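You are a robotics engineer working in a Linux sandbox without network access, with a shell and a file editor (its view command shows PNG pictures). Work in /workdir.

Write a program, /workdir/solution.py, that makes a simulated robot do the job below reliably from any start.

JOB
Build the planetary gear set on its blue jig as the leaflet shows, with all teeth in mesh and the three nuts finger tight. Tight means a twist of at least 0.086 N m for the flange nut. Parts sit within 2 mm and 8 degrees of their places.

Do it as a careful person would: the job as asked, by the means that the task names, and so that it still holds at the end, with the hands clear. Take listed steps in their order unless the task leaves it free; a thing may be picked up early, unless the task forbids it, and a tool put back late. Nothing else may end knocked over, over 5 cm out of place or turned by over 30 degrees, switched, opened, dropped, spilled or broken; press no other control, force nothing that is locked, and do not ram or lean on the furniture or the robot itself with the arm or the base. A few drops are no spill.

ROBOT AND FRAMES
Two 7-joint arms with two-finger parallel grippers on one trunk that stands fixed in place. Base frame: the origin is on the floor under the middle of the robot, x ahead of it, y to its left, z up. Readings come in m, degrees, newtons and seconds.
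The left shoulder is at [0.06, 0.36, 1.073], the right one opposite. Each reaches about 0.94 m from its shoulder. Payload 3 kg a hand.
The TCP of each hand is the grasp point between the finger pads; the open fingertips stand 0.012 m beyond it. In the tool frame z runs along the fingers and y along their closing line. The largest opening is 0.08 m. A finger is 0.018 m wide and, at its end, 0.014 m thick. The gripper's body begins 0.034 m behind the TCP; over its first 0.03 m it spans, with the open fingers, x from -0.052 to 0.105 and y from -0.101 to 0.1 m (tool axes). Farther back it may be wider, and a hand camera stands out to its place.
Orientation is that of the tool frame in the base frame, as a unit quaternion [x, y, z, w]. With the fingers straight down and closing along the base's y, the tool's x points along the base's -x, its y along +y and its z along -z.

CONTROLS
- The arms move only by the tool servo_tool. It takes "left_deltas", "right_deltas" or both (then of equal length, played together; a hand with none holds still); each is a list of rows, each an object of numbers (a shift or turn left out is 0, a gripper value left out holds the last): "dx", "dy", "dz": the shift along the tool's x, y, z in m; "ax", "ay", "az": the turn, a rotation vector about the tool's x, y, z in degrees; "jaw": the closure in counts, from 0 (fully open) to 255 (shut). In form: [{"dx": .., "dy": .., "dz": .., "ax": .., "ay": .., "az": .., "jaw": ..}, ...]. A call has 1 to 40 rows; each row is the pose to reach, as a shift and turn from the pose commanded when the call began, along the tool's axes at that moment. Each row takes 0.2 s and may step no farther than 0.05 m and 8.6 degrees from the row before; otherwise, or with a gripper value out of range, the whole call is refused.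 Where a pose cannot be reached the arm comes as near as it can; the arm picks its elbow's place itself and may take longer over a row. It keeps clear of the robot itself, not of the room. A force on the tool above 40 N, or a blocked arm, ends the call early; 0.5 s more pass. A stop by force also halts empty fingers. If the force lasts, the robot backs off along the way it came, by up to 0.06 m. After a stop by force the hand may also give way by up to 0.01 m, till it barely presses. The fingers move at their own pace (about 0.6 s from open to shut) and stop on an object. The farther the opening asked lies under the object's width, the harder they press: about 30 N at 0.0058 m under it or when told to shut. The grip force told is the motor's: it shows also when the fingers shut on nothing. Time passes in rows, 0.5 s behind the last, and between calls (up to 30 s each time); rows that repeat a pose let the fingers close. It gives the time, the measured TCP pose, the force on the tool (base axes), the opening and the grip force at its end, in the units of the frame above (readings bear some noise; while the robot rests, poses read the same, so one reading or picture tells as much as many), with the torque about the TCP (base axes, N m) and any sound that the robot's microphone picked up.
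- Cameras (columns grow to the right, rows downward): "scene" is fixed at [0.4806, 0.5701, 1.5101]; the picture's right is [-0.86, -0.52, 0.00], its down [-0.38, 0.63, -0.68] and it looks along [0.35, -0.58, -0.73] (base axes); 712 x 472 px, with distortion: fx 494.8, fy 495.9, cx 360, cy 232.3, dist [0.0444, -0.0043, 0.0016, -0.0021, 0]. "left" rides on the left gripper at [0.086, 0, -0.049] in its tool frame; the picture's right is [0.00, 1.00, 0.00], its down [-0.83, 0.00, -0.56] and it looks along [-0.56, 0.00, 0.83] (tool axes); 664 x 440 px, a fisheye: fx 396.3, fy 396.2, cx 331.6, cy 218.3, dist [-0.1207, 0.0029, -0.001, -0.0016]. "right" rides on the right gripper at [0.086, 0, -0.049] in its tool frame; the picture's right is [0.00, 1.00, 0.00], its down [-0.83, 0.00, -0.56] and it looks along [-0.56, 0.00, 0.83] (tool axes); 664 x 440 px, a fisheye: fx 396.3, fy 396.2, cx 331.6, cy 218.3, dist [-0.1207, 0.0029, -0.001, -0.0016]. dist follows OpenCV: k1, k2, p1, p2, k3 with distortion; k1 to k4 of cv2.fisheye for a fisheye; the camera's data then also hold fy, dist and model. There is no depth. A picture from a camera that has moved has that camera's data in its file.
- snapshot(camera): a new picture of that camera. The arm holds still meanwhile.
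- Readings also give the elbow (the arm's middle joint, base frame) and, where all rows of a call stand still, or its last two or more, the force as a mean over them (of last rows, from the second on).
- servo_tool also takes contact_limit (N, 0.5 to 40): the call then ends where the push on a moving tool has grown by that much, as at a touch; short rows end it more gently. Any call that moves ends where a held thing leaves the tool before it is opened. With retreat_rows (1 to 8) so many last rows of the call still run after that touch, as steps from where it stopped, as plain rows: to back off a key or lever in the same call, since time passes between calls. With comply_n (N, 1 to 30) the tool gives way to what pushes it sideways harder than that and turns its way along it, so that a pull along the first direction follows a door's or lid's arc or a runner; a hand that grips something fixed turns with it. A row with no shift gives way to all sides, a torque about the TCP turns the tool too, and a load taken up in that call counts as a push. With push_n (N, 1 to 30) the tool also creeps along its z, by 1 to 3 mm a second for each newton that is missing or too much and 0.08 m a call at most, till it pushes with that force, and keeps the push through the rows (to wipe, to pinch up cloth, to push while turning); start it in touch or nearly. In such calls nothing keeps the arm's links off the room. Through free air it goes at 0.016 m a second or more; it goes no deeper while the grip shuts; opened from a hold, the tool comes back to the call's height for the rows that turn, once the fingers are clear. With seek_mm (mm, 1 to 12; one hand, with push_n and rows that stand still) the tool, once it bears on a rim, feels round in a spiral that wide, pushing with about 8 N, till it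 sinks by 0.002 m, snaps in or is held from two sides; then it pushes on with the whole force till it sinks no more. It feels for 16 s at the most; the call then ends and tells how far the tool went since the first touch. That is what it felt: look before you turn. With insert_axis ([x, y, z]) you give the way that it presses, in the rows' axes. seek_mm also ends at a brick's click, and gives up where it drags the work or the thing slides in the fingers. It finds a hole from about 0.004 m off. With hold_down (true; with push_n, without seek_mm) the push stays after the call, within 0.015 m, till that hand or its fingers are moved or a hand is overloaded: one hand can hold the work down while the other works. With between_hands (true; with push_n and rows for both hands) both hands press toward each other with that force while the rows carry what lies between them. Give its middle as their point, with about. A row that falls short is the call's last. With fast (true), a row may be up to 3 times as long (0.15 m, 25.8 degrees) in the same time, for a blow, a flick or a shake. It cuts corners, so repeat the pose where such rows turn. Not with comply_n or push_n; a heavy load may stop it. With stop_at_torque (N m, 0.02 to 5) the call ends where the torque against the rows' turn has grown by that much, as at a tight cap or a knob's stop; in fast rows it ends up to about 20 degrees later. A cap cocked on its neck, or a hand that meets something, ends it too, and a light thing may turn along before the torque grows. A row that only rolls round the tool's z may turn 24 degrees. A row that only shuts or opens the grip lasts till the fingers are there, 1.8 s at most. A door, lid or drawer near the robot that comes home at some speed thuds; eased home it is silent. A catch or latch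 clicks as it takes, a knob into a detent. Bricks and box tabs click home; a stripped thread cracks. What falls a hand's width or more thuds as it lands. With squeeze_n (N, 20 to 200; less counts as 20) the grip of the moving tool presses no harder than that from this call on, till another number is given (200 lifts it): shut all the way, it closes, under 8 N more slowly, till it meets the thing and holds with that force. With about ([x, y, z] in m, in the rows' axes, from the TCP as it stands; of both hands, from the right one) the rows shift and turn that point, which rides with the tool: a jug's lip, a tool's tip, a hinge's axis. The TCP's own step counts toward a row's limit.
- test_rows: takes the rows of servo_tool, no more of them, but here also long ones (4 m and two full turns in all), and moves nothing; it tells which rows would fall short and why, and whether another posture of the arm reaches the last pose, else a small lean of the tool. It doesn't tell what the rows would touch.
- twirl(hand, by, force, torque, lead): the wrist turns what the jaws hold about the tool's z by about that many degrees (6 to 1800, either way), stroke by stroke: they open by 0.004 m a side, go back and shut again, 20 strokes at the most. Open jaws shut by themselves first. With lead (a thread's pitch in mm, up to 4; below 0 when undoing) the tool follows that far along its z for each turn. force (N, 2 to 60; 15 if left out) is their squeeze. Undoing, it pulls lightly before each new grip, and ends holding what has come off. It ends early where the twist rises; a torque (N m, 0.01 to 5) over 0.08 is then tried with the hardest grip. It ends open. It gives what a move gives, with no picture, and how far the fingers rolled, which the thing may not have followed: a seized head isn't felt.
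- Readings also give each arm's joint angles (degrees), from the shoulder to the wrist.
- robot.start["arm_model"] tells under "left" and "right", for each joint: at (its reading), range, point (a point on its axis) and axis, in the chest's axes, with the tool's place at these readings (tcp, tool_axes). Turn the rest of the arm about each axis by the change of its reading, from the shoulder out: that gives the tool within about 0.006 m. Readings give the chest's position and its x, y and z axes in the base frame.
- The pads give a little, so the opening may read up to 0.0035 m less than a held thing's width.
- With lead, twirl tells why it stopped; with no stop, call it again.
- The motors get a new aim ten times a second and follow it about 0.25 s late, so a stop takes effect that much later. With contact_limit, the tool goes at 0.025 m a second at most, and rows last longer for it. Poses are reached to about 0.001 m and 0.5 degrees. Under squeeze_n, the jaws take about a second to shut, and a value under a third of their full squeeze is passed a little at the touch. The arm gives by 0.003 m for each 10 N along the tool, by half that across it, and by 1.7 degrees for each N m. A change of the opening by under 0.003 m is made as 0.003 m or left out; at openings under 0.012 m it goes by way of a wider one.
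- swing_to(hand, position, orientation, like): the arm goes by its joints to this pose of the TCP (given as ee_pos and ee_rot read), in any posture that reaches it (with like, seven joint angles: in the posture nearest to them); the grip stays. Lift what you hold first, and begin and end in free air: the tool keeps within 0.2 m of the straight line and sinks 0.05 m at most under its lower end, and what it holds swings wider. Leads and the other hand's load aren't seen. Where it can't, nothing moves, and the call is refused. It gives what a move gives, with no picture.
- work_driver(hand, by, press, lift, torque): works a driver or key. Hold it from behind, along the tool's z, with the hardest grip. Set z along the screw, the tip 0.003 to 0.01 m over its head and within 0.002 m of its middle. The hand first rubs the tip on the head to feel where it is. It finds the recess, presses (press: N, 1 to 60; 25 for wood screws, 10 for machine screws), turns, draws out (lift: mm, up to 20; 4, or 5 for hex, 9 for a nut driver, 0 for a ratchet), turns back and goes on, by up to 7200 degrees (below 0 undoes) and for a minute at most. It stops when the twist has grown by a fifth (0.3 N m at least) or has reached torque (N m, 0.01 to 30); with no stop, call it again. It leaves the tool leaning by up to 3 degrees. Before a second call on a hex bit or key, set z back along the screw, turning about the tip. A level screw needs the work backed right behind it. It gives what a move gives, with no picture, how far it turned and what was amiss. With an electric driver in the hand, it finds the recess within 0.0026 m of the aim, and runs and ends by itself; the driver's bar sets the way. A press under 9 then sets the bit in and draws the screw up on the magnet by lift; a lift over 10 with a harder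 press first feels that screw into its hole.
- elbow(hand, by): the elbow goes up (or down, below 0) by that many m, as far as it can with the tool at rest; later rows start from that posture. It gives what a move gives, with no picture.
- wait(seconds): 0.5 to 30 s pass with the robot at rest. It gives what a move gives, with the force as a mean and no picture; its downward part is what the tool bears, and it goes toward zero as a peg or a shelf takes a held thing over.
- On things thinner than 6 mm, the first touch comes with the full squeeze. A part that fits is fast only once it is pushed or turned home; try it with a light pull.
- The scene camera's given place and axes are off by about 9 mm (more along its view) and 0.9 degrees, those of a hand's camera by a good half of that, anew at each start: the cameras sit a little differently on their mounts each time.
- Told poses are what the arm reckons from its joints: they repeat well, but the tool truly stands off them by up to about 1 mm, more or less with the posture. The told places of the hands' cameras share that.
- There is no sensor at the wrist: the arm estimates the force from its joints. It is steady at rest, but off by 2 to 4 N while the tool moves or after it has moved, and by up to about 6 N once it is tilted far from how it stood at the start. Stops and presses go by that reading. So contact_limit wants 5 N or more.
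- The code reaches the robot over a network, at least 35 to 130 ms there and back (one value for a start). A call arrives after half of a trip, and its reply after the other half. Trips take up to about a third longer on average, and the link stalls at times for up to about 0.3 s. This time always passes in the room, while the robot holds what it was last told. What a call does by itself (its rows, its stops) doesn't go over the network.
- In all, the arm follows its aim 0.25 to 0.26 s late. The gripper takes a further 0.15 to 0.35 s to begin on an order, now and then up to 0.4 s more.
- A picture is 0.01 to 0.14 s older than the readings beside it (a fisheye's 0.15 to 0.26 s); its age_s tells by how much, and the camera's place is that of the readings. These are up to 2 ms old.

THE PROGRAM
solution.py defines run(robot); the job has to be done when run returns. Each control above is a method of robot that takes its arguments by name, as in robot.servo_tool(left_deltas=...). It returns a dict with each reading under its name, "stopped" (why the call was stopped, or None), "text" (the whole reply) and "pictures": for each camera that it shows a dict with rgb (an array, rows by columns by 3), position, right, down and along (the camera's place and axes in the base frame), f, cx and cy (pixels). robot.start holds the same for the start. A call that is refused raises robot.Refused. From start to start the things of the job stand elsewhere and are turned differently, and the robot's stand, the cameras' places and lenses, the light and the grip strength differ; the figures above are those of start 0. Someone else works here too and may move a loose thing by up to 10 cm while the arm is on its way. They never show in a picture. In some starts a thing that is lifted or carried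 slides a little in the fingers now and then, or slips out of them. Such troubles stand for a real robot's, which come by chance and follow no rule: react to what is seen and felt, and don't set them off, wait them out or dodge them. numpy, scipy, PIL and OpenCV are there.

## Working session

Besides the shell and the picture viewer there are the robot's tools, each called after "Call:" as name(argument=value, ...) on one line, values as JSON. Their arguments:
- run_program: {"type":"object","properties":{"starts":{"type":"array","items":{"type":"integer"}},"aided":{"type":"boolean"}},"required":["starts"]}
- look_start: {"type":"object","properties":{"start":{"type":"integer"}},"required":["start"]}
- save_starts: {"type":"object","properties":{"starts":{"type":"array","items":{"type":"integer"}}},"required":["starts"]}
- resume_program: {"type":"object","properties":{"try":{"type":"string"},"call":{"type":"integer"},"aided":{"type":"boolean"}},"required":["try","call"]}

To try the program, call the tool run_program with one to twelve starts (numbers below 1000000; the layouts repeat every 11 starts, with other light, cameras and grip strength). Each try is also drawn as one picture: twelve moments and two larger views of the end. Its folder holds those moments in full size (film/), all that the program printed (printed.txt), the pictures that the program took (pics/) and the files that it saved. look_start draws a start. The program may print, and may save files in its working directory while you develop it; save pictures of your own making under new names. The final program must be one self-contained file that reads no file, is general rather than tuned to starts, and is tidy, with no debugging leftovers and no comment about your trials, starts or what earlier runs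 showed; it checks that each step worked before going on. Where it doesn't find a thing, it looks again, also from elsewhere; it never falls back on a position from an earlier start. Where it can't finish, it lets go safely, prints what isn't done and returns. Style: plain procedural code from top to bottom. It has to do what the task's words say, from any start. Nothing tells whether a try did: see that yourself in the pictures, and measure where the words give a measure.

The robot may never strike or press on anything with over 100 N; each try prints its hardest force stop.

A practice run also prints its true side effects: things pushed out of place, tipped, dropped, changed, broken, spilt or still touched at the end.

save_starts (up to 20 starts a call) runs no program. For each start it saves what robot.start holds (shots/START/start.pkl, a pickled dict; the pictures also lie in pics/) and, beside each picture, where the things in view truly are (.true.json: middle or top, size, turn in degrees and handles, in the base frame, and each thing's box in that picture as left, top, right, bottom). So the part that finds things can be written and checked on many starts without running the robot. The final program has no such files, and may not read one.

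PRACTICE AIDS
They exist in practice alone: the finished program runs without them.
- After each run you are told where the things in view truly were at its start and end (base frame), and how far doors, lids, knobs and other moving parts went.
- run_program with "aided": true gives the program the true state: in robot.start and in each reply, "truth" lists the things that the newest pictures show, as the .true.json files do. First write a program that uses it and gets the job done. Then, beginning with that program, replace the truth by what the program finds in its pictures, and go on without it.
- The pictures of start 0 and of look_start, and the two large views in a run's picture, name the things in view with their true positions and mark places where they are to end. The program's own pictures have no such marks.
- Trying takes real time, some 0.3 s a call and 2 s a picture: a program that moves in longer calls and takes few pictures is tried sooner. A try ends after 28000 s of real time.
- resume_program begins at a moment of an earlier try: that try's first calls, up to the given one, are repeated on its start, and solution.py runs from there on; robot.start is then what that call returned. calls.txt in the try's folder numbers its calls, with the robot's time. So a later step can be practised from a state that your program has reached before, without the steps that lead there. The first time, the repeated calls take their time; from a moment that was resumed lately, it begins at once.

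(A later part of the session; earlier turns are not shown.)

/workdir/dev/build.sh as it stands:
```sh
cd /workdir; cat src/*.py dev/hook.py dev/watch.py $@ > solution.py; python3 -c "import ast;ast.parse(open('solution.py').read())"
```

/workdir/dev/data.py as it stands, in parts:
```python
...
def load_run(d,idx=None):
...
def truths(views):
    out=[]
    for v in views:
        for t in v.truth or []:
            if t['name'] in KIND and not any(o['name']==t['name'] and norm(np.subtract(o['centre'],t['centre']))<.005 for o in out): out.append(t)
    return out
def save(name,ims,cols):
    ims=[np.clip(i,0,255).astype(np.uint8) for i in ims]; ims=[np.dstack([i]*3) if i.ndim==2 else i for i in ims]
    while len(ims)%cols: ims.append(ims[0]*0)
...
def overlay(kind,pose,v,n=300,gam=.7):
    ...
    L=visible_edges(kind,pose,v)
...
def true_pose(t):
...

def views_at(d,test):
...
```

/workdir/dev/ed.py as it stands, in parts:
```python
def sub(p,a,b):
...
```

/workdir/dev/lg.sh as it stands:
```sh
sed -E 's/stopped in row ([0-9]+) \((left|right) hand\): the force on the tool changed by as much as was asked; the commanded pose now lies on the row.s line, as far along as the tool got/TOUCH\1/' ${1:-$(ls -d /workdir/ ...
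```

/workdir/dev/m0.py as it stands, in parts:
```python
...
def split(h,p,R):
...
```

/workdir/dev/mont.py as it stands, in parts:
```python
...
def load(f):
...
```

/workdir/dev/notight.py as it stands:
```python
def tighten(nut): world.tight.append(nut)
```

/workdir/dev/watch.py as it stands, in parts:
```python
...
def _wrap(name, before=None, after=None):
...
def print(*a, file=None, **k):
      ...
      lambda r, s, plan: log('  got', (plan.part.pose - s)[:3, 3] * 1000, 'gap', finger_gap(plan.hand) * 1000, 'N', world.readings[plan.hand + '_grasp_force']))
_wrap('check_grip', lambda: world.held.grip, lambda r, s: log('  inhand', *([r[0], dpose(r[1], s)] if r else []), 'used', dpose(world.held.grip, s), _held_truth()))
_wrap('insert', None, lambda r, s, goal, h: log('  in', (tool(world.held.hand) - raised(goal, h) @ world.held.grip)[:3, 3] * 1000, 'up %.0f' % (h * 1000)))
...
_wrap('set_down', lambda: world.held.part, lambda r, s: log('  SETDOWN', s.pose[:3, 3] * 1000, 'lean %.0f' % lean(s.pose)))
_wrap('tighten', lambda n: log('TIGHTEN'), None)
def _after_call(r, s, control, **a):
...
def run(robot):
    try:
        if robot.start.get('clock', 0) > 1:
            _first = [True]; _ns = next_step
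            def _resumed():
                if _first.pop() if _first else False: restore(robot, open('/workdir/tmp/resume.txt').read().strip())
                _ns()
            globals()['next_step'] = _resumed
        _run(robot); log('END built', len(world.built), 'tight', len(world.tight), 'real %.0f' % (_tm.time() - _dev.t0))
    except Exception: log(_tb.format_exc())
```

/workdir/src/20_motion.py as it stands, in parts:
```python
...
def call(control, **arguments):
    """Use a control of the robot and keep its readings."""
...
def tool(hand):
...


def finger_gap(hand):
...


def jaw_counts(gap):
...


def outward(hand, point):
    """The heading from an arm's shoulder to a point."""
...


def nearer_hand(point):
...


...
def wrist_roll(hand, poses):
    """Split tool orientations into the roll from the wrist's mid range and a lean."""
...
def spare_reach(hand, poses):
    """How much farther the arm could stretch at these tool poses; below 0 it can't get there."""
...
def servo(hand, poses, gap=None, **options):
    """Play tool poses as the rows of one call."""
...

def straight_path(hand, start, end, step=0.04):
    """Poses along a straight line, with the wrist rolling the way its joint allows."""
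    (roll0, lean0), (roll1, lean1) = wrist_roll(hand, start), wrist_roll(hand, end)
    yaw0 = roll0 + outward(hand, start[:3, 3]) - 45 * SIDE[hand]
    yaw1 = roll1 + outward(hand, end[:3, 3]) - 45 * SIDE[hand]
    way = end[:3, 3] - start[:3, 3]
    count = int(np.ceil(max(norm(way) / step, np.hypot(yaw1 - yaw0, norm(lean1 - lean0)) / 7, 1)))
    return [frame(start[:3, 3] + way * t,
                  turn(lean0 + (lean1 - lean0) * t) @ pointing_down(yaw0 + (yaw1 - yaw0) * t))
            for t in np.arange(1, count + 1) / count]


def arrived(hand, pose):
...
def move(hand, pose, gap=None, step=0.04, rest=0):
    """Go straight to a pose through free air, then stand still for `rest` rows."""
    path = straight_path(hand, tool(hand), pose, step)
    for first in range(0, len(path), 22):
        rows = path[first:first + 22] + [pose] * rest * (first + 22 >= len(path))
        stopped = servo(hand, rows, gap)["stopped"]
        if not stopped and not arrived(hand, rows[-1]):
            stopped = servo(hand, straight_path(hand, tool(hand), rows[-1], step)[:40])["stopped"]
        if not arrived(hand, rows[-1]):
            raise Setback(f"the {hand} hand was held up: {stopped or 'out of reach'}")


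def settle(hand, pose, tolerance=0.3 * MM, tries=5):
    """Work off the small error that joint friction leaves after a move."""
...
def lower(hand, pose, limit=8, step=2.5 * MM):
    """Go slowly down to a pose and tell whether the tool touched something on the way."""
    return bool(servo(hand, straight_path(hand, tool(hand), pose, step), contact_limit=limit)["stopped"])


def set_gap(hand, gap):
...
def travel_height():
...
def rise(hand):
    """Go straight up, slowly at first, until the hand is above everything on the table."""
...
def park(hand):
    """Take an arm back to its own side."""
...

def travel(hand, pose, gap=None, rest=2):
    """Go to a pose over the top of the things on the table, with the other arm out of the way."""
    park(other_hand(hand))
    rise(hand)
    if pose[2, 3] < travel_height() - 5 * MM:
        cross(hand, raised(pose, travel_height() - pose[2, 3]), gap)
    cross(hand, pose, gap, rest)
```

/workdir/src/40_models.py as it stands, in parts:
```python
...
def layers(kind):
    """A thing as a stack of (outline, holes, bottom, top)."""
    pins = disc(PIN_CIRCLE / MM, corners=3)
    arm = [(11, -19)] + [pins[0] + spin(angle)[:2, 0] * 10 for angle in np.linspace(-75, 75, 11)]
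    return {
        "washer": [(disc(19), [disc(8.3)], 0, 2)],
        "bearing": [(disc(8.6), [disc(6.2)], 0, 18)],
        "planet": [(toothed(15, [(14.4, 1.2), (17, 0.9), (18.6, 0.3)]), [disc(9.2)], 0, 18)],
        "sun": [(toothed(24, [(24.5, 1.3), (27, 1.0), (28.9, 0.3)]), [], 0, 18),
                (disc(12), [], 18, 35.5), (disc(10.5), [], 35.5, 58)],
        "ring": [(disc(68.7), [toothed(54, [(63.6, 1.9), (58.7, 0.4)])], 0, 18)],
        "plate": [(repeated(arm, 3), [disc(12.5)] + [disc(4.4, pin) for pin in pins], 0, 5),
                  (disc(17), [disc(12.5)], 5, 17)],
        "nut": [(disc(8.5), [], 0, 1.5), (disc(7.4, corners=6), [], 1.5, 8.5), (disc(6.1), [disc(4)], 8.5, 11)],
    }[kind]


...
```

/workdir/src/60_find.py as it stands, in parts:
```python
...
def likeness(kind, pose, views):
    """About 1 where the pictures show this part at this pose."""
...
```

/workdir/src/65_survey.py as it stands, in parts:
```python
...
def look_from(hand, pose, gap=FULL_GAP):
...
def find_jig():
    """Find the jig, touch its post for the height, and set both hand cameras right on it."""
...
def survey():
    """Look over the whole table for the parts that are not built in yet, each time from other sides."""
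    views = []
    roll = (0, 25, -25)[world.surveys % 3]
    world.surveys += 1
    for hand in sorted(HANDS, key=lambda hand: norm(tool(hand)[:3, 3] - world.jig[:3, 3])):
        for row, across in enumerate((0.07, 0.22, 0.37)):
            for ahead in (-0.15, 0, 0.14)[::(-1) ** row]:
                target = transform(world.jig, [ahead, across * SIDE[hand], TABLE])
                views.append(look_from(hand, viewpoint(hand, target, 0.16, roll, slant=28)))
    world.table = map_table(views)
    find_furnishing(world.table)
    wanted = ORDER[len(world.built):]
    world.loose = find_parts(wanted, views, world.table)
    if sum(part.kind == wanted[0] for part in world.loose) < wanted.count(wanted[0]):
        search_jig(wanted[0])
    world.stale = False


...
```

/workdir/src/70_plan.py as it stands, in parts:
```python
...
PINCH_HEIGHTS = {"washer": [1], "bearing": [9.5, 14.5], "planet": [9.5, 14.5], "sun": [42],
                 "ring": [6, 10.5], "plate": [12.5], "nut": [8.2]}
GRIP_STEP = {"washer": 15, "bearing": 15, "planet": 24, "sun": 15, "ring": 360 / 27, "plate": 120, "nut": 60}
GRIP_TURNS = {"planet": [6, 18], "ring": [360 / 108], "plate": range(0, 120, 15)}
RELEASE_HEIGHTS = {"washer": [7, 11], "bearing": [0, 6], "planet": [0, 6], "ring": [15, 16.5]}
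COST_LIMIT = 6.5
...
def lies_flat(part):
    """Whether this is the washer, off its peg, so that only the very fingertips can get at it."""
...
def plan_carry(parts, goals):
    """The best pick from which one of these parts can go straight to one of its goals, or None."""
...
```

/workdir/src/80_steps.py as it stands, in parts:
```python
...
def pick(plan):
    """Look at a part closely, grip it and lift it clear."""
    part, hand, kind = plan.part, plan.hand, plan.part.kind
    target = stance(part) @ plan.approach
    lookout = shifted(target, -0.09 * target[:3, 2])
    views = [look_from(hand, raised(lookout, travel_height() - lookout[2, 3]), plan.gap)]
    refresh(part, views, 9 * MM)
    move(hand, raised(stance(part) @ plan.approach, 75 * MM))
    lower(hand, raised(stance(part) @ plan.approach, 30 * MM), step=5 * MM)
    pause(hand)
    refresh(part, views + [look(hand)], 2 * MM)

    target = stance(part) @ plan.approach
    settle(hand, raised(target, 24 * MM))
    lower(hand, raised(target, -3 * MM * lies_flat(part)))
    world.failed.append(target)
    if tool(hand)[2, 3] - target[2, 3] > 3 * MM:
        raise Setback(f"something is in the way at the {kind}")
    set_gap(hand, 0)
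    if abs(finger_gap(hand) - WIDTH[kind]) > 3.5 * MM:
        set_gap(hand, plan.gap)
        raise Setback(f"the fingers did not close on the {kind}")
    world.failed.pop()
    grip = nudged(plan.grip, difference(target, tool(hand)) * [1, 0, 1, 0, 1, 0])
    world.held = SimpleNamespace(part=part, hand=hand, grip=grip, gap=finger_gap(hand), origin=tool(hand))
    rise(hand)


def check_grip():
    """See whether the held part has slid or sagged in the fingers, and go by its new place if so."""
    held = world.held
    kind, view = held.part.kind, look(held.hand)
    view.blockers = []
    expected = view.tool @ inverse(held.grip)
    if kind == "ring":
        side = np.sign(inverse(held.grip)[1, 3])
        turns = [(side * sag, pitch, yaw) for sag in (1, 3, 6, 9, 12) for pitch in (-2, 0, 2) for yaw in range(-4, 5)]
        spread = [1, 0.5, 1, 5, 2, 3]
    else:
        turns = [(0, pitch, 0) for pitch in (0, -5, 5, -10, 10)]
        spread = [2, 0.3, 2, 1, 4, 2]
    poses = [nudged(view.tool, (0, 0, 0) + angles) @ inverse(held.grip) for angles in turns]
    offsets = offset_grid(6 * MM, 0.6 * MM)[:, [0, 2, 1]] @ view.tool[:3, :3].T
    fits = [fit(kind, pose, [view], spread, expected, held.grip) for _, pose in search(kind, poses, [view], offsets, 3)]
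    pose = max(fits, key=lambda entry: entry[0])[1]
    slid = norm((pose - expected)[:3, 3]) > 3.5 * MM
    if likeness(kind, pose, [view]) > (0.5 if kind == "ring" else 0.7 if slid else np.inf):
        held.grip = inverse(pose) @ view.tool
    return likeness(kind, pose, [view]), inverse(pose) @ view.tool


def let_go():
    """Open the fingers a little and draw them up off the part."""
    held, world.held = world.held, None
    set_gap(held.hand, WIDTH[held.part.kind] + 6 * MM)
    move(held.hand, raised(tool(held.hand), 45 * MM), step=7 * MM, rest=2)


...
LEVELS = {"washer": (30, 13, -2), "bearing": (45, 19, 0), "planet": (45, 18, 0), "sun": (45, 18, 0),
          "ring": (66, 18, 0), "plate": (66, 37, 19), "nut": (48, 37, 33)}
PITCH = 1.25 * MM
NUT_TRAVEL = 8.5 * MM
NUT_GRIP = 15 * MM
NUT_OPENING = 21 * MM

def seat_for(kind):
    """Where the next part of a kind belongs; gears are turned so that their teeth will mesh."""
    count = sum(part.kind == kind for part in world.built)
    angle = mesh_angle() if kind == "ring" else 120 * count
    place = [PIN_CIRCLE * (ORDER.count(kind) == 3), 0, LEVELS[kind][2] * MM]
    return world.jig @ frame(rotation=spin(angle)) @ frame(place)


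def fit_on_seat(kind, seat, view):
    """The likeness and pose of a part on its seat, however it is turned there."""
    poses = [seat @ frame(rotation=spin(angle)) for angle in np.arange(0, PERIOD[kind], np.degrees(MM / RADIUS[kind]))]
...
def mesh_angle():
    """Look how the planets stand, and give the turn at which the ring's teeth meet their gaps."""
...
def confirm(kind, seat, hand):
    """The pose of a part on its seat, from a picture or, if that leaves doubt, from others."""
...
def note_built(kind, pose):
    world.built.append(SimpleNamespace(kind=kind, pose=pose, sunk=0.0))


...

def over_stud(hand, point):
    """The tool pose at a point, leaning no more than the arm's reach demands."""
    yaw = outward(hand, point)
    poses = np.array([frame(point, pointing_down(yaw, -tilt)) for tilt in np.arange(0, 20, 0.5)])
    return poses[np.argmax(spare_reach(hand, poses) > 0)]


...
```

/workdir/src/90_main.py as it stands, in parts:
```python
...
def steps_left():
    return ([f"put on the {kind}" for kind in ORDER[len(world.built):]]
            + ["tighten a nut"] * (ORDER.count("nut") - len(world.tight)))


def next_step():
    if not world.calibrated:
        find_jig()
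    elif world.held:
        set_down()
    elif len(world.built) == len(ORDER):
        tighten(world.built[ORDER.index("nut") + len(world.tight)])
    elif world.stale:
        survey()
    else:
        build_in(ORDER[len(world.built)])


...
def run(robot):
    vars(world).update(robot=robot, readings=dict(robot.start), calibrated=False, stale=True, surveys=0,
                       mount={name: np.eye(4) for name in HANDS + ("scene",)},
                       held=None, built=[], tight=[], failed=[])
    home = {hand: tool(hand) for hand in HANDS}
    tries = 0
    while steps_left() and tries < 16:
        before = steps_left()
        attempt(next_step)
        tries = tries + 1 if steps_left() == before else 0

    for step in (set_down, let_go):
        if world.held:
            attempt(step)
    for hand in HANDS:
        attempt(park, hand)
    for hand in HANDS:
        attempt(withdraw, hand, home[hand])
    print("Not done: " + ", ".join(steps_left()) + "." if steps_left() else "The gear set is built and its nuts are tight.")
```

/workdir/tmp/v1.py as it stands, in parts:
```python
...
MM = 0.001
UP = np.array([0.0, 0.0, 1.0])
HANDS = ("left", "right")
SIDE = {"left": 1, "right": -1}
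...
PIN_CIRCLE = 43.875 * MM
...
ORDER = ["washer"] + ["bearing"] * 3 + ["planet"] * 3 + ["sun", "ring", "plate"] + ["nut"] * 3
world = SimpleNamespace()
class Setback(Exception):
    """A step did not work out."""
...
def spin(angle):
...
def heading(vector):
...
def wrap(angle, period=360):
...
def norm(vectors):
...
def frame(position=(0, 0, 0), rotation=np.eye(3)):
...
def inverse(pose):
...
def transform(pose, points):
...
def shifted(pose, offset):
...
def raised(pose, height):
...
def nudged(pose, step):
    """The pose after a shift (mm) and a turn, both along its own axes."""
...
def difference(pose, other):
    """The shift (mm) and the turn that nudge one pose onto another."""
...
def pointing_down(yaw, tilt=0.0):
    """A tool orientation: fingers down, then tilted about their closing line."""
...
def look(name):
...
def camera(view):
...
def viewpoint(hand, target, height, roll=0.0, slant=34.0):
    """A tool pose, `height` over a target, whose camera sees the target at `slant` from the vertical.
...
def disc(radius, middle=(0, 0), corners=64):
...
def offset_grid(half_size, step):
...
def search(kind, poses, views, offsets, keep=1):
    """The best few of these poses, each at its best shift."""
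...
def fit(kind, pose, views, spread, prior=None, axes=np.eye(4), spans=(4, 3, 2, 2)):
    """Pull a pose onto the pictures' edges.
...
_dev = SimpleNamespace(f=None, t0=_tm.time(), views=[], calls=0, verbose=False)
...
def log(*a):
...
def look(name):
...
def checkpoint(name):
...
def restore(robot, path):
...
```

```bash
cd /workdir; for s in 25 28 29 32 33 34 35 37; do grep -m1 -A2 "PICK washer" runs/021_start$s/log.txt | sed -E 's/ +/ /g; s/^[0-9|]+//; s/used.*true/true/; s/cost.* at//; s/gap.*//' | paste - - - ; done; cat > tmp/w.py <<'E'
exec(open('dev/data.py').read())
ims=[]
for s in (25,35):
    V=views_at(f'runs/021_start{s}',lambda m:74<m['call']<101)
    t=[t for t in truths(V[:1]) if 'washer' in t['name']][0]; k,q=true_pose(t)
    for v in V[:2]: ims.append(overlay(k,q,v,n=330))
    v=V[2]; t=[t for t in v.truth if 'washer' in t['name']][0]; ims.append(overlay(k,true_pose(t)[1],v,n=330))
save('tmp/m.png',ims,3)
E
python3 tmp/w.py
```

```text
 PICK washer right tilt -8  [ 819.4 -252.2 756.8] lean 0	 got [ 1.2 -0. -0.4] 	 inhand 0.72 [-0.9 -0.2 -0.2 0.4 0.4 -0.2] true[-0.8 -1.2 1.6] y-30.0 t0
 PICK washer left tilt 0  [627.1 -56.2 757.5] lean 0	 got [-0.1 -0.8 0.4] 	 inhand 0.72 [-2. 0.1 0.7 -0.3 0.9 -0. ] true[-0.1 1.2 0.2] y179.0 t0
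 PICK washer right tilt -8  [ 833. -247.5 758.3] lean 0	 got [ 0.7 0.2 -0.5] 	 inhand 0.71 [-1. 0.1 0.2 0.4 0.6 -0.3] true[-0.2 -0.8 0.5] y-46.0 t1
 PICK washer right tilt -9  [810.7 -64.5 757.5] lean 0	 got [ 1.1 0.7 -0.1] 	 SETDOWN [ 577.2 -182.5 740.3] lean 0
 PICK washer right tilt -15  [ 825.7 -163.3 756.6] lean 0	 got [0.2 0.9 0.1] 	 inhand 0.85 [-1.2 0.1 -0. 0.2 0.3 -0.2] true[-0.8 -2.2 1.3] y-60.0 t0
 PICK washer right tilt -8  [ 833.3 -247.4 757.2] lean 0	 got [ 0.5 0.1 -0.2] 	 inhand 0.80 [-0.9 -0. -0.4 -0.2 0.2 0.2] true[-0.9 -0.9 1.3] y-44.0 t0
 PICK washer right tilt -22  [ 833.4 -146.7 757.6] lean 0	 got [ 0.2 -0.2 -0.3] 	 inhand 0.81 [ 0.6 -0. 3.9 -0.4 0.8 0.6] true[-0.3 -0.9 -0.8] y-65.0 t0
 PICK washer right tilt -8  [ 833.2 -247.7 757.9] lean 0	 got [ 0.6 0.5 -0.6] 	 inhand 0.75 [-1.9 0.4 0.1 0.1 0.2 -0.2] true[-0.3 -0.8 0.9] y-44.0 t0
```

View /workdir/tmp/m.png

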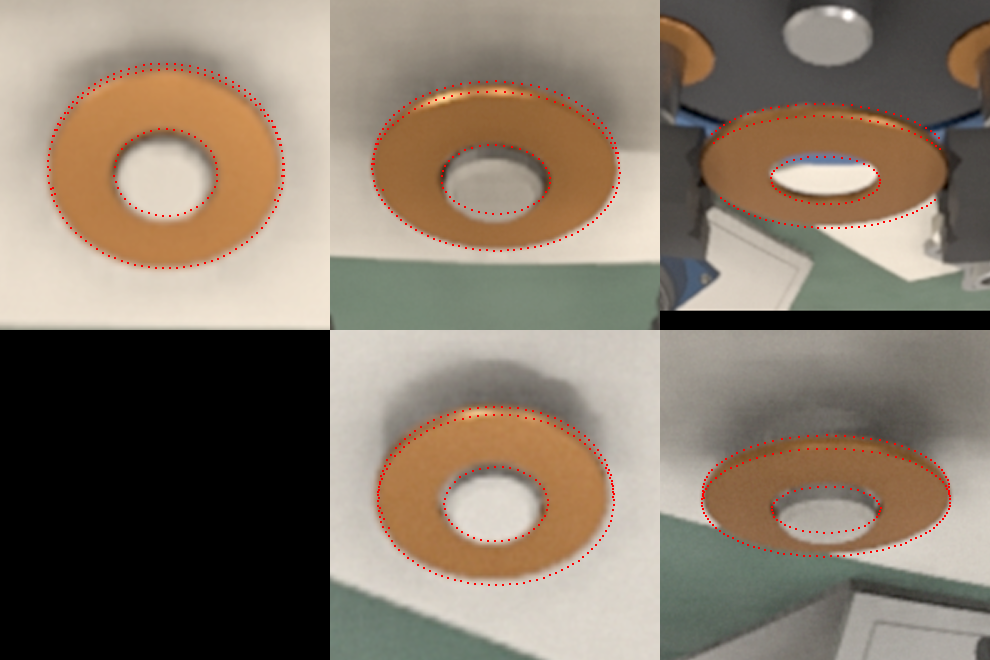

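```bash
cd /workdir; cat > tmp/w.py <<'E'
exec(open('dev/data.py').read())
mode=sys.argv[1]; ro,ri=float(sys.argv[2]),float(sys.argv[3])
_l=layers
def layers(k): return [(disc(ro), [disc(ri)], 0, 2)] if k=='washer' else _l(k)
_v=visible_edges
def visible_edges(k,p,v):
    L=_v(k,p,v)
    if mode=='old': return L
    eye=transform(inverse(p),camera(v)[:3,3])
    return L[~((L[:,2]>MM)&(norm(L[:,:2])>.012)&(np.sum(L[:,:2]*(eye-L[:,:3])[:,:2],1)>0))]
A=[];B=[]
for d in sorted(glob.glob('runs/02[01]_*')):
    meta=pickle.load(open(d+'/views.pkl','rb')); i=[i for i,m in enumerate(meta) if m['held'] and m['held'][0]=='washer']
    if not i: continue
    V=load_run(d,range(i[0]-2,i[0]+1)); world.mount,world.jig=V[-1].meta['mount'],V[-1].meta['jig']
    tp=lambda v:true_pose([t for t in v.truth if 'washer' in t['name']][0])[1]
    try: q=tp(V[0]); q2=tp(V[2])
    except IndexError: continue
    p=fit('washer',q,V[:2],[3,3,1.5,.01,.01,.01])[1]; R=spin(heading(V[1].tool[:3,0])); A.append(R.T@(p-q)[:3,3]*1000)
    g=V[2].meta['held'][1]; e=V[2].tool@inverse(g); s=shifted(e,(q2-e)[:3,3]); p=fit('washer',s,V[2:],[2,.3,2,1,4,2],e,g)[1]; R=spin(heading(V[2].tool[:3,0])); B.append(R.T@(p-q2)[:3,3]*1000)
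np.set_printoptions(precision=2); print(sys.argv[1:],len(A),'pick',np.mean(A,0),np.std(A,0),'hand',np.mean(B,0),np.std(B,0))
E
(python3 tmp/w.py old 19 8.3 & python3 tmp/w.py new 19 8.3 & python3 tmp/w.py new 19 8.1 & python3 tmp/w.py new 18.8 8.1 & python3 tmp/w.py new 18.9 8.0; wait)
```

```text
['new', '19', '8.3'] 17 pick [-1.36 -0.24 -0.81] [0.84 0.57 0.75] hand [-2.1  -0.24 -0.56] [1.02 0.44 0.98]
['new', '18.8', '8.1'] 17 pick [-0.91 -0.24 -0.39] [0.91 0.57 0.79] hand [-1.74 -0.23 -0.36] [0.83 0.42 0.83]
['new', '18.9', '8.0'] 17 pick [-1.13 -0.24 -0.61] [0.84 0.56 0.73] hand [-1.78 -0.24 -0.46] [0.78 0.42 0.83]
['new', '19', '8.1'] 17 pick [-1.36 -0.26 -0.83] [0.86 0.58 0.75] hand [-1.92 -0.23 -0.5 ] [0.98 0.42 0.9 ]
['old', '19', '8.3'] 17 pick [-1.   -0.21 -0.6 ] [0.85 0.55 0.76] hand [-1.78 -0.21 -0.64] [1.12 0.45 0.84]
```

```bash
cd /workdir; (python3 tmp/w.py old 18.6 8.1 & python3 tmp/w.py old 18.6 8.4 & python3 tmp/w.py new 18.5 8.1 & python3 tmp/w.py old 18.4 8.1 & python3 tmp/w.py new 18.5 7.8; wait); grep -h -m1 -A1 "PICK washer" runs/02[01]*/log.txt | grep -o "gap [0-9]*\.[0-9]* N.*" | tr '\n' ';'
```

```text
['new', '18.5', '8.1'] 17 pick [-0.4  -0.23  0.14] [0.98 0.59 0.88] hand [-1.19 -0.23 -0.1 ] [0.8  0.42 0.75]
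['old', '18.4', '8.1'] 17 pick [ 0.04 -0.21  0.53] [0.88 0.56 0.85] hand [-0.87 -0.23  0.01] [0.86 0.45 0.65]
['old', '18.6', '8.1'] 17 pick [-0.33 -0.22  0.15] [0.97 0.57 0.84] hand [-1.15 -0.24 -0.22] [1.05 0.44 0.76]
['old', '18.6', '8.4'] 17 pick [-0.46 -0.19  0.09] [0.97 0.54 0.86] hand [-1.24 -0.23 -0.25] [0.86 0.45 0.59]
['new', '18.5', '7.8'] 17 pick [-0.4  -0.23  0.16] [0.94 0.57 0.86] hand [-1.12 -0.22 -0.08] [0.83 0.43 0.73]
gap 37.20 N 22.00;gap 36.60 N 29.60;gap 36.60 N 31.60;gap 37.00 N 36.20;gap 36.80 N 25.60;gap 36.50 N 44.10;gap 36.70 N 24.30;gap 36.50 N 43.80;
```

```bash
cd /workdir; cat > tmp/e.py <<'E'
exec(open('dev/ed.py').read())
import re
sub('src/40_models.py','[(disc(19), [disc(8.3)], 0, 2)]','[(disc(18.5), [disc(8.2)], 0, 2)]')
m='src/20_motion.py'
sub(m,'''def straight_path(hand, start, end, step=0.04):
    """Poses along a straight line, with the wrist rolling the way its joint allows."""
    (roll0, lean0), (roll1, lean1) = wrist_roll(hand, start), wrist_roll(hand, end)
''','''def roll_tool(hand, angle):
    """Turn the tool about its own axis; above 0 is clockwise from behind."""
    angles = np.linspace(0, angle, int(abs(angle) / 21) + 2)[1:]
    call("servo_tool", **{hand + "_deltas": [{"az": value} for value in angles.tolist()]})


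def straight_path(hand, end, step):
    """Poses along a straight line, with the wrist rolling the way its joint allows.

    The ring hangs heavily to one side of the grip, so it is carried at half the pace.
    """
    start = tool(hand)
    (roll0, lean0), (roll1, lean1) = wrist_roll(hand, start), wrist_roll(hand, end)
    joint_roll = SIDE[hand] * (world.readings[hand + "_joint angles"][6] + 45)
    roll0 = joint_roll + wrap(roll0 - joint_roll)
''')
sub(m,'''    count = int(np.ceil(max(norm(way) / step, np.hypot(yaw1 - yaw0, norm(lean1 - lean0)) / 7, 1)))
''','''    pace = 0.5 if world.held and world.held.part.kind == "ring" and step > 5 * MM else 1
    count = int(np.ceil(max(norm(way) / step, np.hypot(yaw1 - yaw0, norm(lean1 - lean0)) / 7, 1) / pace))
''')
sub(m,'straight_path(hand, tool(hand), pose, step)\n','straight_path(hand, pose, step)\n')
sub(m,'straight_path(hand, tool(hand), rows[-1], step)','straight_path(hand, rows[-1], step)')
sub(m,'straight_path(hand, tool(hand), pose, step), contact','straight_path(hand, pose, step)[:40], contact')
sub(m,'''        if not arrived(hand, rows[-1]):
            raise''','''        if not arrived(hand, rows[-1]):
            world.stuck = hand
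            raise''')
sub(m,'''def travel(hand''','''def unwind():
    """Swing an arm that was held up back into its usual posture, higher up than the leaflet."""
    hand, world.stuck = world.stuck, None
    height, start = travel_height() + 0.22, tool(hand)
    rise(hand)
    drawn_back = shifted(start, -0.1 * spin(outward(hand, start[:3, 3]))[:, 0])
    servo(hand, straight_path(hand, raised(drawn_back, height - start[2, 3]), 0.03))
    call("swing_to", hand=hand, position=[0.5, 0.42 * SIDE[hand], height], orientation=[0, 1, 0, 0],
         like=list(world.robot.start[hand + "_joint angles"]))


def travel(hand''')
p='src/70_plan.py'
sub(p,'"ring": [6, 10.5]','"ring": [6]')
sub(p,'"ring": [15, 16.5]','"ring": [16.5]')
s='src/80_steps.py'
t=open(s).read()
a=t.index('def check_grip'); b=t.index('def let_go')
t=t[:a]+'''def measure_sag():
    """See how the held ring has sagged and twisted in the fingers, and go by that."""
    held = world.held
    view = look(held.hand)
    view.blockers = []
    expected = view.tool @ inverse(held.grip)
    side = np.sign(inverse(held.grip)[1, 3])
    poses = [nudged(view.tool, (0, 0, 0, side * sag, pitch, yaw)) @ inverse(held.grip)
             for sag in (1, 3, 6, 9, 12) for pitch in (-2, 0, 2) for yaw in range(-4, 5)]
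    offsets = offset_grid(6 * MM, 0.6 * MM)[:, [0, 2, 1]] @ view.tool[:3, :3].T
    fits = [fit("ring", pose, [view], [1, 0.5, 1, 5, 2, 3], expected, held.grip)
            for _, pose in search("ring", poses, [view], offsets, keep=3)]
    pose = max(fits, key=lambda entry: entry[0])[1]
    if likeness("ring", pose, [view]) > 0.5:
        held.grip = inverse(pose) @ view.tool


'''+t[b:]
a=t.index('def over_stud')
t=t[:a]+'''def over_nut(hand, point):
    """The tool pose that begins a stroke with the pads at a point, leaning no more than the reach demands."""
    pads = [frame(point, pointing_down(outward(hand, point), -tilt)) for tilt in np.arange(0, 20, 0.5)]
    poses = np.array([nudged(pose, [0, 0, -9.5, 0, 0, 45 * SIDE[hand] - STROKE / 2]) for pose in pads])
    return poses[np.argmax(spare_reach(hand, poses) > 0)]


def pries_jaws(hand):
    """Roll on by 120 degrees at most with the jaws shut: a tight nut stays put, and its corners pry them apart.

    That takes the grip force times half the nut's width, well over the twist asked for.
    """
    gaps = [finger_gap(hand)]
    for _ in range(12):
        roll_tool(hand, 10)
        gaps.append(finger_gap(hand))
        if gaps[-1] - min(gaps) > 1.1 * MM:
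            return True
    return False


def tighten(nut):
    """Run a nut down its stud stroke by stroke, until it is finger tight."""
    hand = nearer_hand(nut.pose[:3, 3])
    start = over_nut(hand, nut.pose[:3, 3] + UP * 6 * MM)
    travel(hand, raised(start, 30 * MM), NUT_OPENING)
    for _ in range(14):
        low = raised(start, -min(nut.sunk, NUT_TRAVEL))
        settle(hand, raised(low, 8 * MM), tolerance=0.5 * MM, tries=3)
        lower(hand, low)
        set_gap(hand, 0)
        if finger_gap(hand) < 10 * MM:
            set_gap(hand, NUT_OPENING)
            world.built = [part for part in world.built if part is not nut]
            raise Setback("a nut is missing from its stud")
        if nut.sunk < 0.85 * NUT_TRAVEL:
            roll_tool(hand, STROKE)
        elif pries_jaws(hand):
            break
        else:
            roll_tool(hand, STROKE - 120)
        nut.sunk += PITCH * STROKE / 360
        set_gap(hand, NUT_OPENING)
        move(hand, raised(tool(hand), 7 * MM))
        roll_tool(hand, -STROKE)
    else:
        raise Setback("a nut does not come tight")
    set_gap(hand, NUT_OPENING)
    move(hand, raised(tool(hand), 45 * MM), step=10 * MM, rest=2)
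    nut.pose = confirm("nut", raised(nut.pose, -NUT_TRAVEL), hand)
    nut.loose = False
'''
open(s,'w').write(t)
sub(s,'''    check_grip()
''','''    if kind == "ring":
        measure_sag()
''')
sub(s,'''NUT_GRIP = 15 * MM
NUT_OPENING = 21 * MM''','''NUT_OPENING = 19.5 * MM
STROKE = 240''')
sub(s,'''    count = sum(part.kind == kind for part in world.built)
    angle = mesh_angle() if kind == "ring" else 120 * count
    place = [PIN_CIRCLE * (ORDER.count(kind) == 3), 0, LEVELS[kind][2] * MM]
    return world.jig @ frame(rotation=spin(angle)) @ frame(place)
''','''    place = [PIN_CIRCLE * (ORDER.count(kind) == 3), 0, LEVELS[kind][2] * MM]
    for angle in [mesh_angle()] if kind == "ring" else (0, 120, 240):
        seat = world.jig @ frame(rotation=spin(angle)) @ frame(place)
        if all(norm((part.pose - seat)[:2, 3]) > 10 * MM for part in world.built if part.kind == kind):
            return seat
''')
sub(s,'pose=pose, sunk=0.0)','pose=pose, sunk=0.0, loose=kind == "nut")')
sub(s,'''    lower(hand, raised(target, -3 * MM * lies_flat(part)))''','''    lower(hand, raised(target, -3 * MM * lies_flat(part) - 1.2 * MM * (kind == "ring")))''')
n='src/90_main.py'
sub(n,'''    return ([f"put on the {kind}" for kind in ORDER[len(world.built):]]
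            + ["tighten a nut"] * (ORDER.count("nut") - len(world.tight)))''','''    wanted = ORDER[len(world.built):]
    untightened = wanted.count("nut") + sum(part.loose for part in world.built)
    return [f"put on the {kind}" for kind in wanted] + ["tighten a nut"] * untightened''')
sub(n,'''    if not world.calibrated:''','''    if world.stuck:
        unwind()
    elif not world.calibrated:''')
sub(n,'tighten(world.built[ORDER.index("nut") + len(world.tight)])','tighten(next(part for part in world.built if part.loose))')
sub(n,'built=[], tight=[],','stuck=None, built=[],')
w='dev/watch.py'
sub(w,"_wrap('check_grip'","_wrap('measure_sag'")
sub(w,"'tight', len(world.tight)","'left', len(steps_left())")
sub(w,"_wrap('tighten', lambda n: log('TIGHTEN'), None)","_wrap('tighten', lambda n: log('TIGHTEN'), lambda r, s, n: log('  tight', n.sunk * 1000))\n_wrap('unwind', lambda: log('UNWIND', np.array(world.readings[world.stuck + '_joint angles'])))")
sub(w,"restore(robot, open('/workdir/tmp/resume.txt').read().strip())","restore(robot, min(open('/workdir/tmp/resume.txt').read().split(), key=lambda p: abs(_pk.load(open(p, 'rb'))[1]['readings']['clock'] - robot.start['clock']))); [vars(p).setdefault('loose', p.kind == 'nut') for p in world.built]")
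open('dev/notight.py','w').write('def tighten(nut): nut.loose = False\n')
E
python3 tmp/e.py; bash dev/build.sh; echo "/workdir/runs/021_start29/cp_599.pkl" > tmp/resume.txt
```

```text
(no output)
```

Call:
resume_program(try="021_start29", call=599, aided=true)

```text
start 29: the program ran to its end; ended at 1385 s after 245 calls; force stops 0; side effects: none; picture: runs/022_start29/film.png
truly, at the start (base frame, m): bronze thrust washer middle [0.833, -0.247, 0.759], turned -90.0 degrees; needle bearing middle [0.565, -0.156, 0.749], turned 5.0 degrees; planet gear middle [0.81, -0.384, 0.749], turned -59.0 degrees; needle bearing middle [0.629, -0.05, 0.749], turned -159.0 degrees; planet gear middle [0.617, 0.022, 0.749], turned 126.0 degrees; needle bearing middle [0.754, -0.196, 0.757], turned 45.0 degrees; planet gear middle [0.732, -0.301, 0.754], turned -10.0 degrees; sun gear middle [0.935, -0.283, 0.769], turned 53.0 degrees; ring gear middle [0.614, 0.261, 0.757], turned -48.0 degrees; three-armed plate middle [0.855, 0.328, 0.754], turned 3.0 degrees; flange nut middle [0.615, -0.129, 0.763], turned -90.0 degrees; flange nut middle [0.615, -0.195, 0.763], turned -90.0 degrees; flange nut middle [0.615, -0.261, 0.763], turned -90.0 degrees; parts board middle [0.725, 0.237, 0.751], turned -88.0 degrees; parts board middle [0.735, -0.195, 0.751], turned -90.0 degrees
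truly, at the end (base frame, m): planet gear middle [0.739, 0.053, 0.789], turned 25.0 degrees; planet gear middle [0.804, 0.015, 0.789], turned 0.0 degrees; planet gear middle [0.738, -0.024, 0.789], turned -95.0 degrees; sun gear middle [0.76, 0.015, 0.809], turned 15.0 degrees; ring gear middle [0.76, 0.015, 0.789], turned 50.0 degrees; three-armed plate middle [0.755, 0.024, 0.807], turned 30.0 degrees; flange nut middle [0.804, 0.015, 0.81], turned -125.0 degrees; flange nut middle [0.738, 0.053, 0.81], turned -60.0 degrees; flange nut middle [0.738, -0.023, 0.81], turned -88.0 degrees; parts board middle [0.735, -0.195, 0.751], turned -90.0 degrees; leaflet middle [0.997, 0.025, 0.873], turned -91.0 degrees; parts board middle [0.725, 0.237, 0.751], turned -88.0 degrees
The gear set is built and its nuts are tight.
```

```bash
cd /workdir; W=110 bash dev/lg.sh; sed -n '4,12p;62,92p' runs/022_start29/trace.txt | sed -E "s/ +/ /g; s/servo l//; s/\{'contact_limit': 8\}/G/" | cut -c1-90
```

```text
599|962 TIGHTEN
676|1097   seat nut 0.73 [-0.3 -0.   0.4  8. ] true[ 0.   0.6 -0.1] y-125.0 t0
676|1097   tight 7.50
676|1097 TIGHTEN
756|1229   seat nut 0.87 [-0.5 -0.5 -0.1 33.9] true[-0.2  0.5 -0.1] y-60.0 t0
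756|1229   tight 7.50
756|1229 TIGHTEN
840|1374   seat nut 0.78 [-1.2 -0.2 -0.1 54.8] true[-0.1  0.5 -0.1] y-88.0 t0
840|1374   tight 7.50
844|1385 !! The gear set is built and its nuts are tight.
844|1385 END built 13 left 0 real 796
603 971.9  3 [803.2 14.4 856.7] F [-1.6 1.2 0.6] M -0.04 gap 19.4 
604 974.3  9 G [802.9 15.2 836.3] F [-1.7 1.5 1.1] M 0.09 gap 19.4 
605 975.8  4 G [803.6 14.3 829.8] F [-1. 1.6 0.8] M -0.02 gap 19.4 
606 977.2  2 [803.1 14.9 828.7] F [-1. 2.6 0.4] M 0.04 gap 12.6 
607 980.2  12 [802.5 14.6 828.6] F [-6.8 2.6 0. ] M 0.08 gap 12.2 
608 981.8  2 [802.6 14.6 828.6] F [-0.5 -0.3 -0.1] M 0.06 gap 19.2 
609 982.6  1 [803.5 14.7 836.1] F [-0.3 -0.4 0.2] M -0.07 gap 19.2 
610 985.8  12 [803.3 14. 836.2] F [-1.4 -1. 0.1] M -0.03 gap 19.2 
611 986.8  2 [802.9 15.1 836.3] F [-0.6 -1. 0. ] M -0.11 gap 19.2 
661 1075.9  2 [803.5 14.6 829.7] F [-0.4 0. -0.2] M 0.05 gap 19.2 
662 1077.3  4 G [802.9 15.1 821.2] F [-0.5 1.5 1.5] M 0.18 gap 19.2 
663 1078.8  2 [803.1 14.8 821.4] F [ 7.6 -1.8 1.3] M 0.03 gap 12.8 
664 1081.9  12 [802.9 14.7 821.8] F [ 1.1 -4.6 1.2] M 0.24 gap 12.6 
665 1083.5  2 [802.9 14.7 821.6] F [-1.1 -0.5 0.7] M -0.01 gap 19.6 
666 1084.3  1 [802.5 15.6 828. ] F [-1.3 -1.4 -0.3] M 0.03 gap 19.6 
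667 1087.4  12 [802.4 15.5 828.3] F [-0.2 0.9 1.1] M -0.02 gap 19.6 
668 1088.4  2 [802.7 14.9 828.9] F [ 0.1 -0.1 2. ] M -0.05 gap 19.6 
669 1089.4  2 [803.5 14.7 829.7] F [-0.1 -0.4 1.1] M -0.07 gap 19.6 
670 1090.8  4 G [802.9 14.5 821. ] F [0. 0.7 2.6] M 0.18 gap 19.6 
671 1092.2  2 [802.8 14.5 820.6] F [ 3.5 -0.9 2.4] M 0.39 gap 12.9 
672 1093.1  1 [802.7 14.4 820.7] F [ 2.8 -2.3 0.9] M 0.18 gap 13.8 
673 1093.9  1 [802.4 14.3 820.8] F [ 0. -2.5 1.5] M 0.01 gap 14.3 
674 1095.4  2 [802.8 14.6 820.8] F [ 0.5 -0.8 1.2] M -0.05 gap 19.2 
675 1097.4  7 [803.1 14.7 865.3] F [-0.2 -1.7 0.6] M -0.08 gap 19.2 
677 1098.5  1 [802.1 14.8 890. ] F [ 0.9 -1.4 1.3] M -0.05 gap 19.2 
678 1099.7  3 [738.9 52.4 889.6] F [ 0.7 -1.2 0.1] M 0.01 gap 19.2 
679 1101.0  3 [738. 52.9 859.6] F [ 0.6 -1.1 1. ] M 0.01 gap 19.2 
680 1103.6  10 G [738.7 52.2 836.3] F [-0.7 0.4 0.9] M 0.16 gap 19.2 
681 1104.6  2 [738.6 52.3 836.3] F [-0.7 0.4 0.9] M 0.16 gap 19.2 
682 1106.0  4 G [737.6 52.7 828.6] F [0. 0.5 1.9] M 0.09 gap 19.2 
683 1107.5  2 [737.7 52.4 828.7] F [-0.3 0.3 1.5] M 0.11 gap 13.9 
684 1111.3  12 [737.9 52.4 828.1] F [-0.1 -0.4 1.4] M 0.10 gap 13.9 
685 1113.4  2 [737.2 52.7 828.9] F [-0.4 -0.5 1.2] M -0.02 gap 20.1 
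686 1114.3  1 [737.4 53. 835.4] F [ 0. -1.1 1.1] M -0.08 gap 20.1 
687 1117.3  12 [737.3 53.2 836.1] F [-0.7 1. 0.1] M -0.07 gap 20.1 
688 1118.3  2 [738.3 51.8 836.4] F [-0.1 0.5 1.1] M -0.11 gap 20.1 
689 1119.3  2 [737.9 52.8 835.3] F [ 0.2 -0.2 1.8] M -0.03 gap 20.1 
690 1120.8  4 G [738. 52.6 827.7] F [0.2 0.3 1.7] M 0.07 gap 20.1 
691 1122.2  2 [738.1 52.6 827.8] F [0.2 0.1 2. ] M 0.07 gap 13.9 
692 1125.2  12 [737.4 52.3 827.2] F [-3.1 0.8 3.1] M 0.11 gap 13.9 
```

```bash
cd /workdir; cat > dev/drop.py <<'E'
def run(robot):
  try:
    vars(world).update(robot=robot, readings=dict(robot.start), calibrated=False, stale=True, surveys=0,
                       mount={name: np.eye(4) for name in HANDS + ("scene",)}, held=None, stuck=None, built=[], failed=[])
    rng = np.random.default_rng(int(robot.start['pictures']['scene']['f'] * 1000))
    find_jig(); survey()
    parts = [p for k in ['nut', 'planet', 'plate', 'sun', 'ring', 'washer'] for p in world.loose if p.kind == k and rng.random() < .75]
    for part in parts:
        try:
            plan = plan_carry([part], [raised(part.pose, .1) @ frame(rotation=spin(a)) for a in range(0, 360, 60)])
            if not plan: continue
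            pick(plan); h = plan.hand
            goal = shifted(tool(h), (world.jig - tool(h))[:3, 3] * [1, 1, 0] * rng.uniform(.05, .75))
            path = straight_path(h, goal, .03); world.held = None; rows = []
            for i, pose in enumerate(path):
                v = difference(tool(h), pose) * [MM, MM, MM, 1, 1, 1]; rows.append(dict(zip(("dx", "dy", "dz", "ax", "ay", "az"), v.tolist())))
                if i >= len(path) - 2: rows[-1]['jaw'] = jaw_counts(finger_gap(h) + .004)
            call('servo_tool', **{h + '_deltas': rows}); set_gap(h, .06)
        except Setback as e: log('!!', e)
    globals()['search_jig'] = lambda k: None; globals()['find_parts'] = lambda *a: []
    log('VIEWS', len(_dev.views)); survey()
    h = nearer_hand(world.jig[:3, 3])
    for roll in (-70, 0, 70): look_from(h, viewpoint(h, world.jig[:3, 3], 0.12, roll))
    park(h); checkpoint(_dev.calls)
  except Exception: log(_tb.format_exc())
E
bash dev/build.sh dev/drop.py
```

```text
(no output)
```

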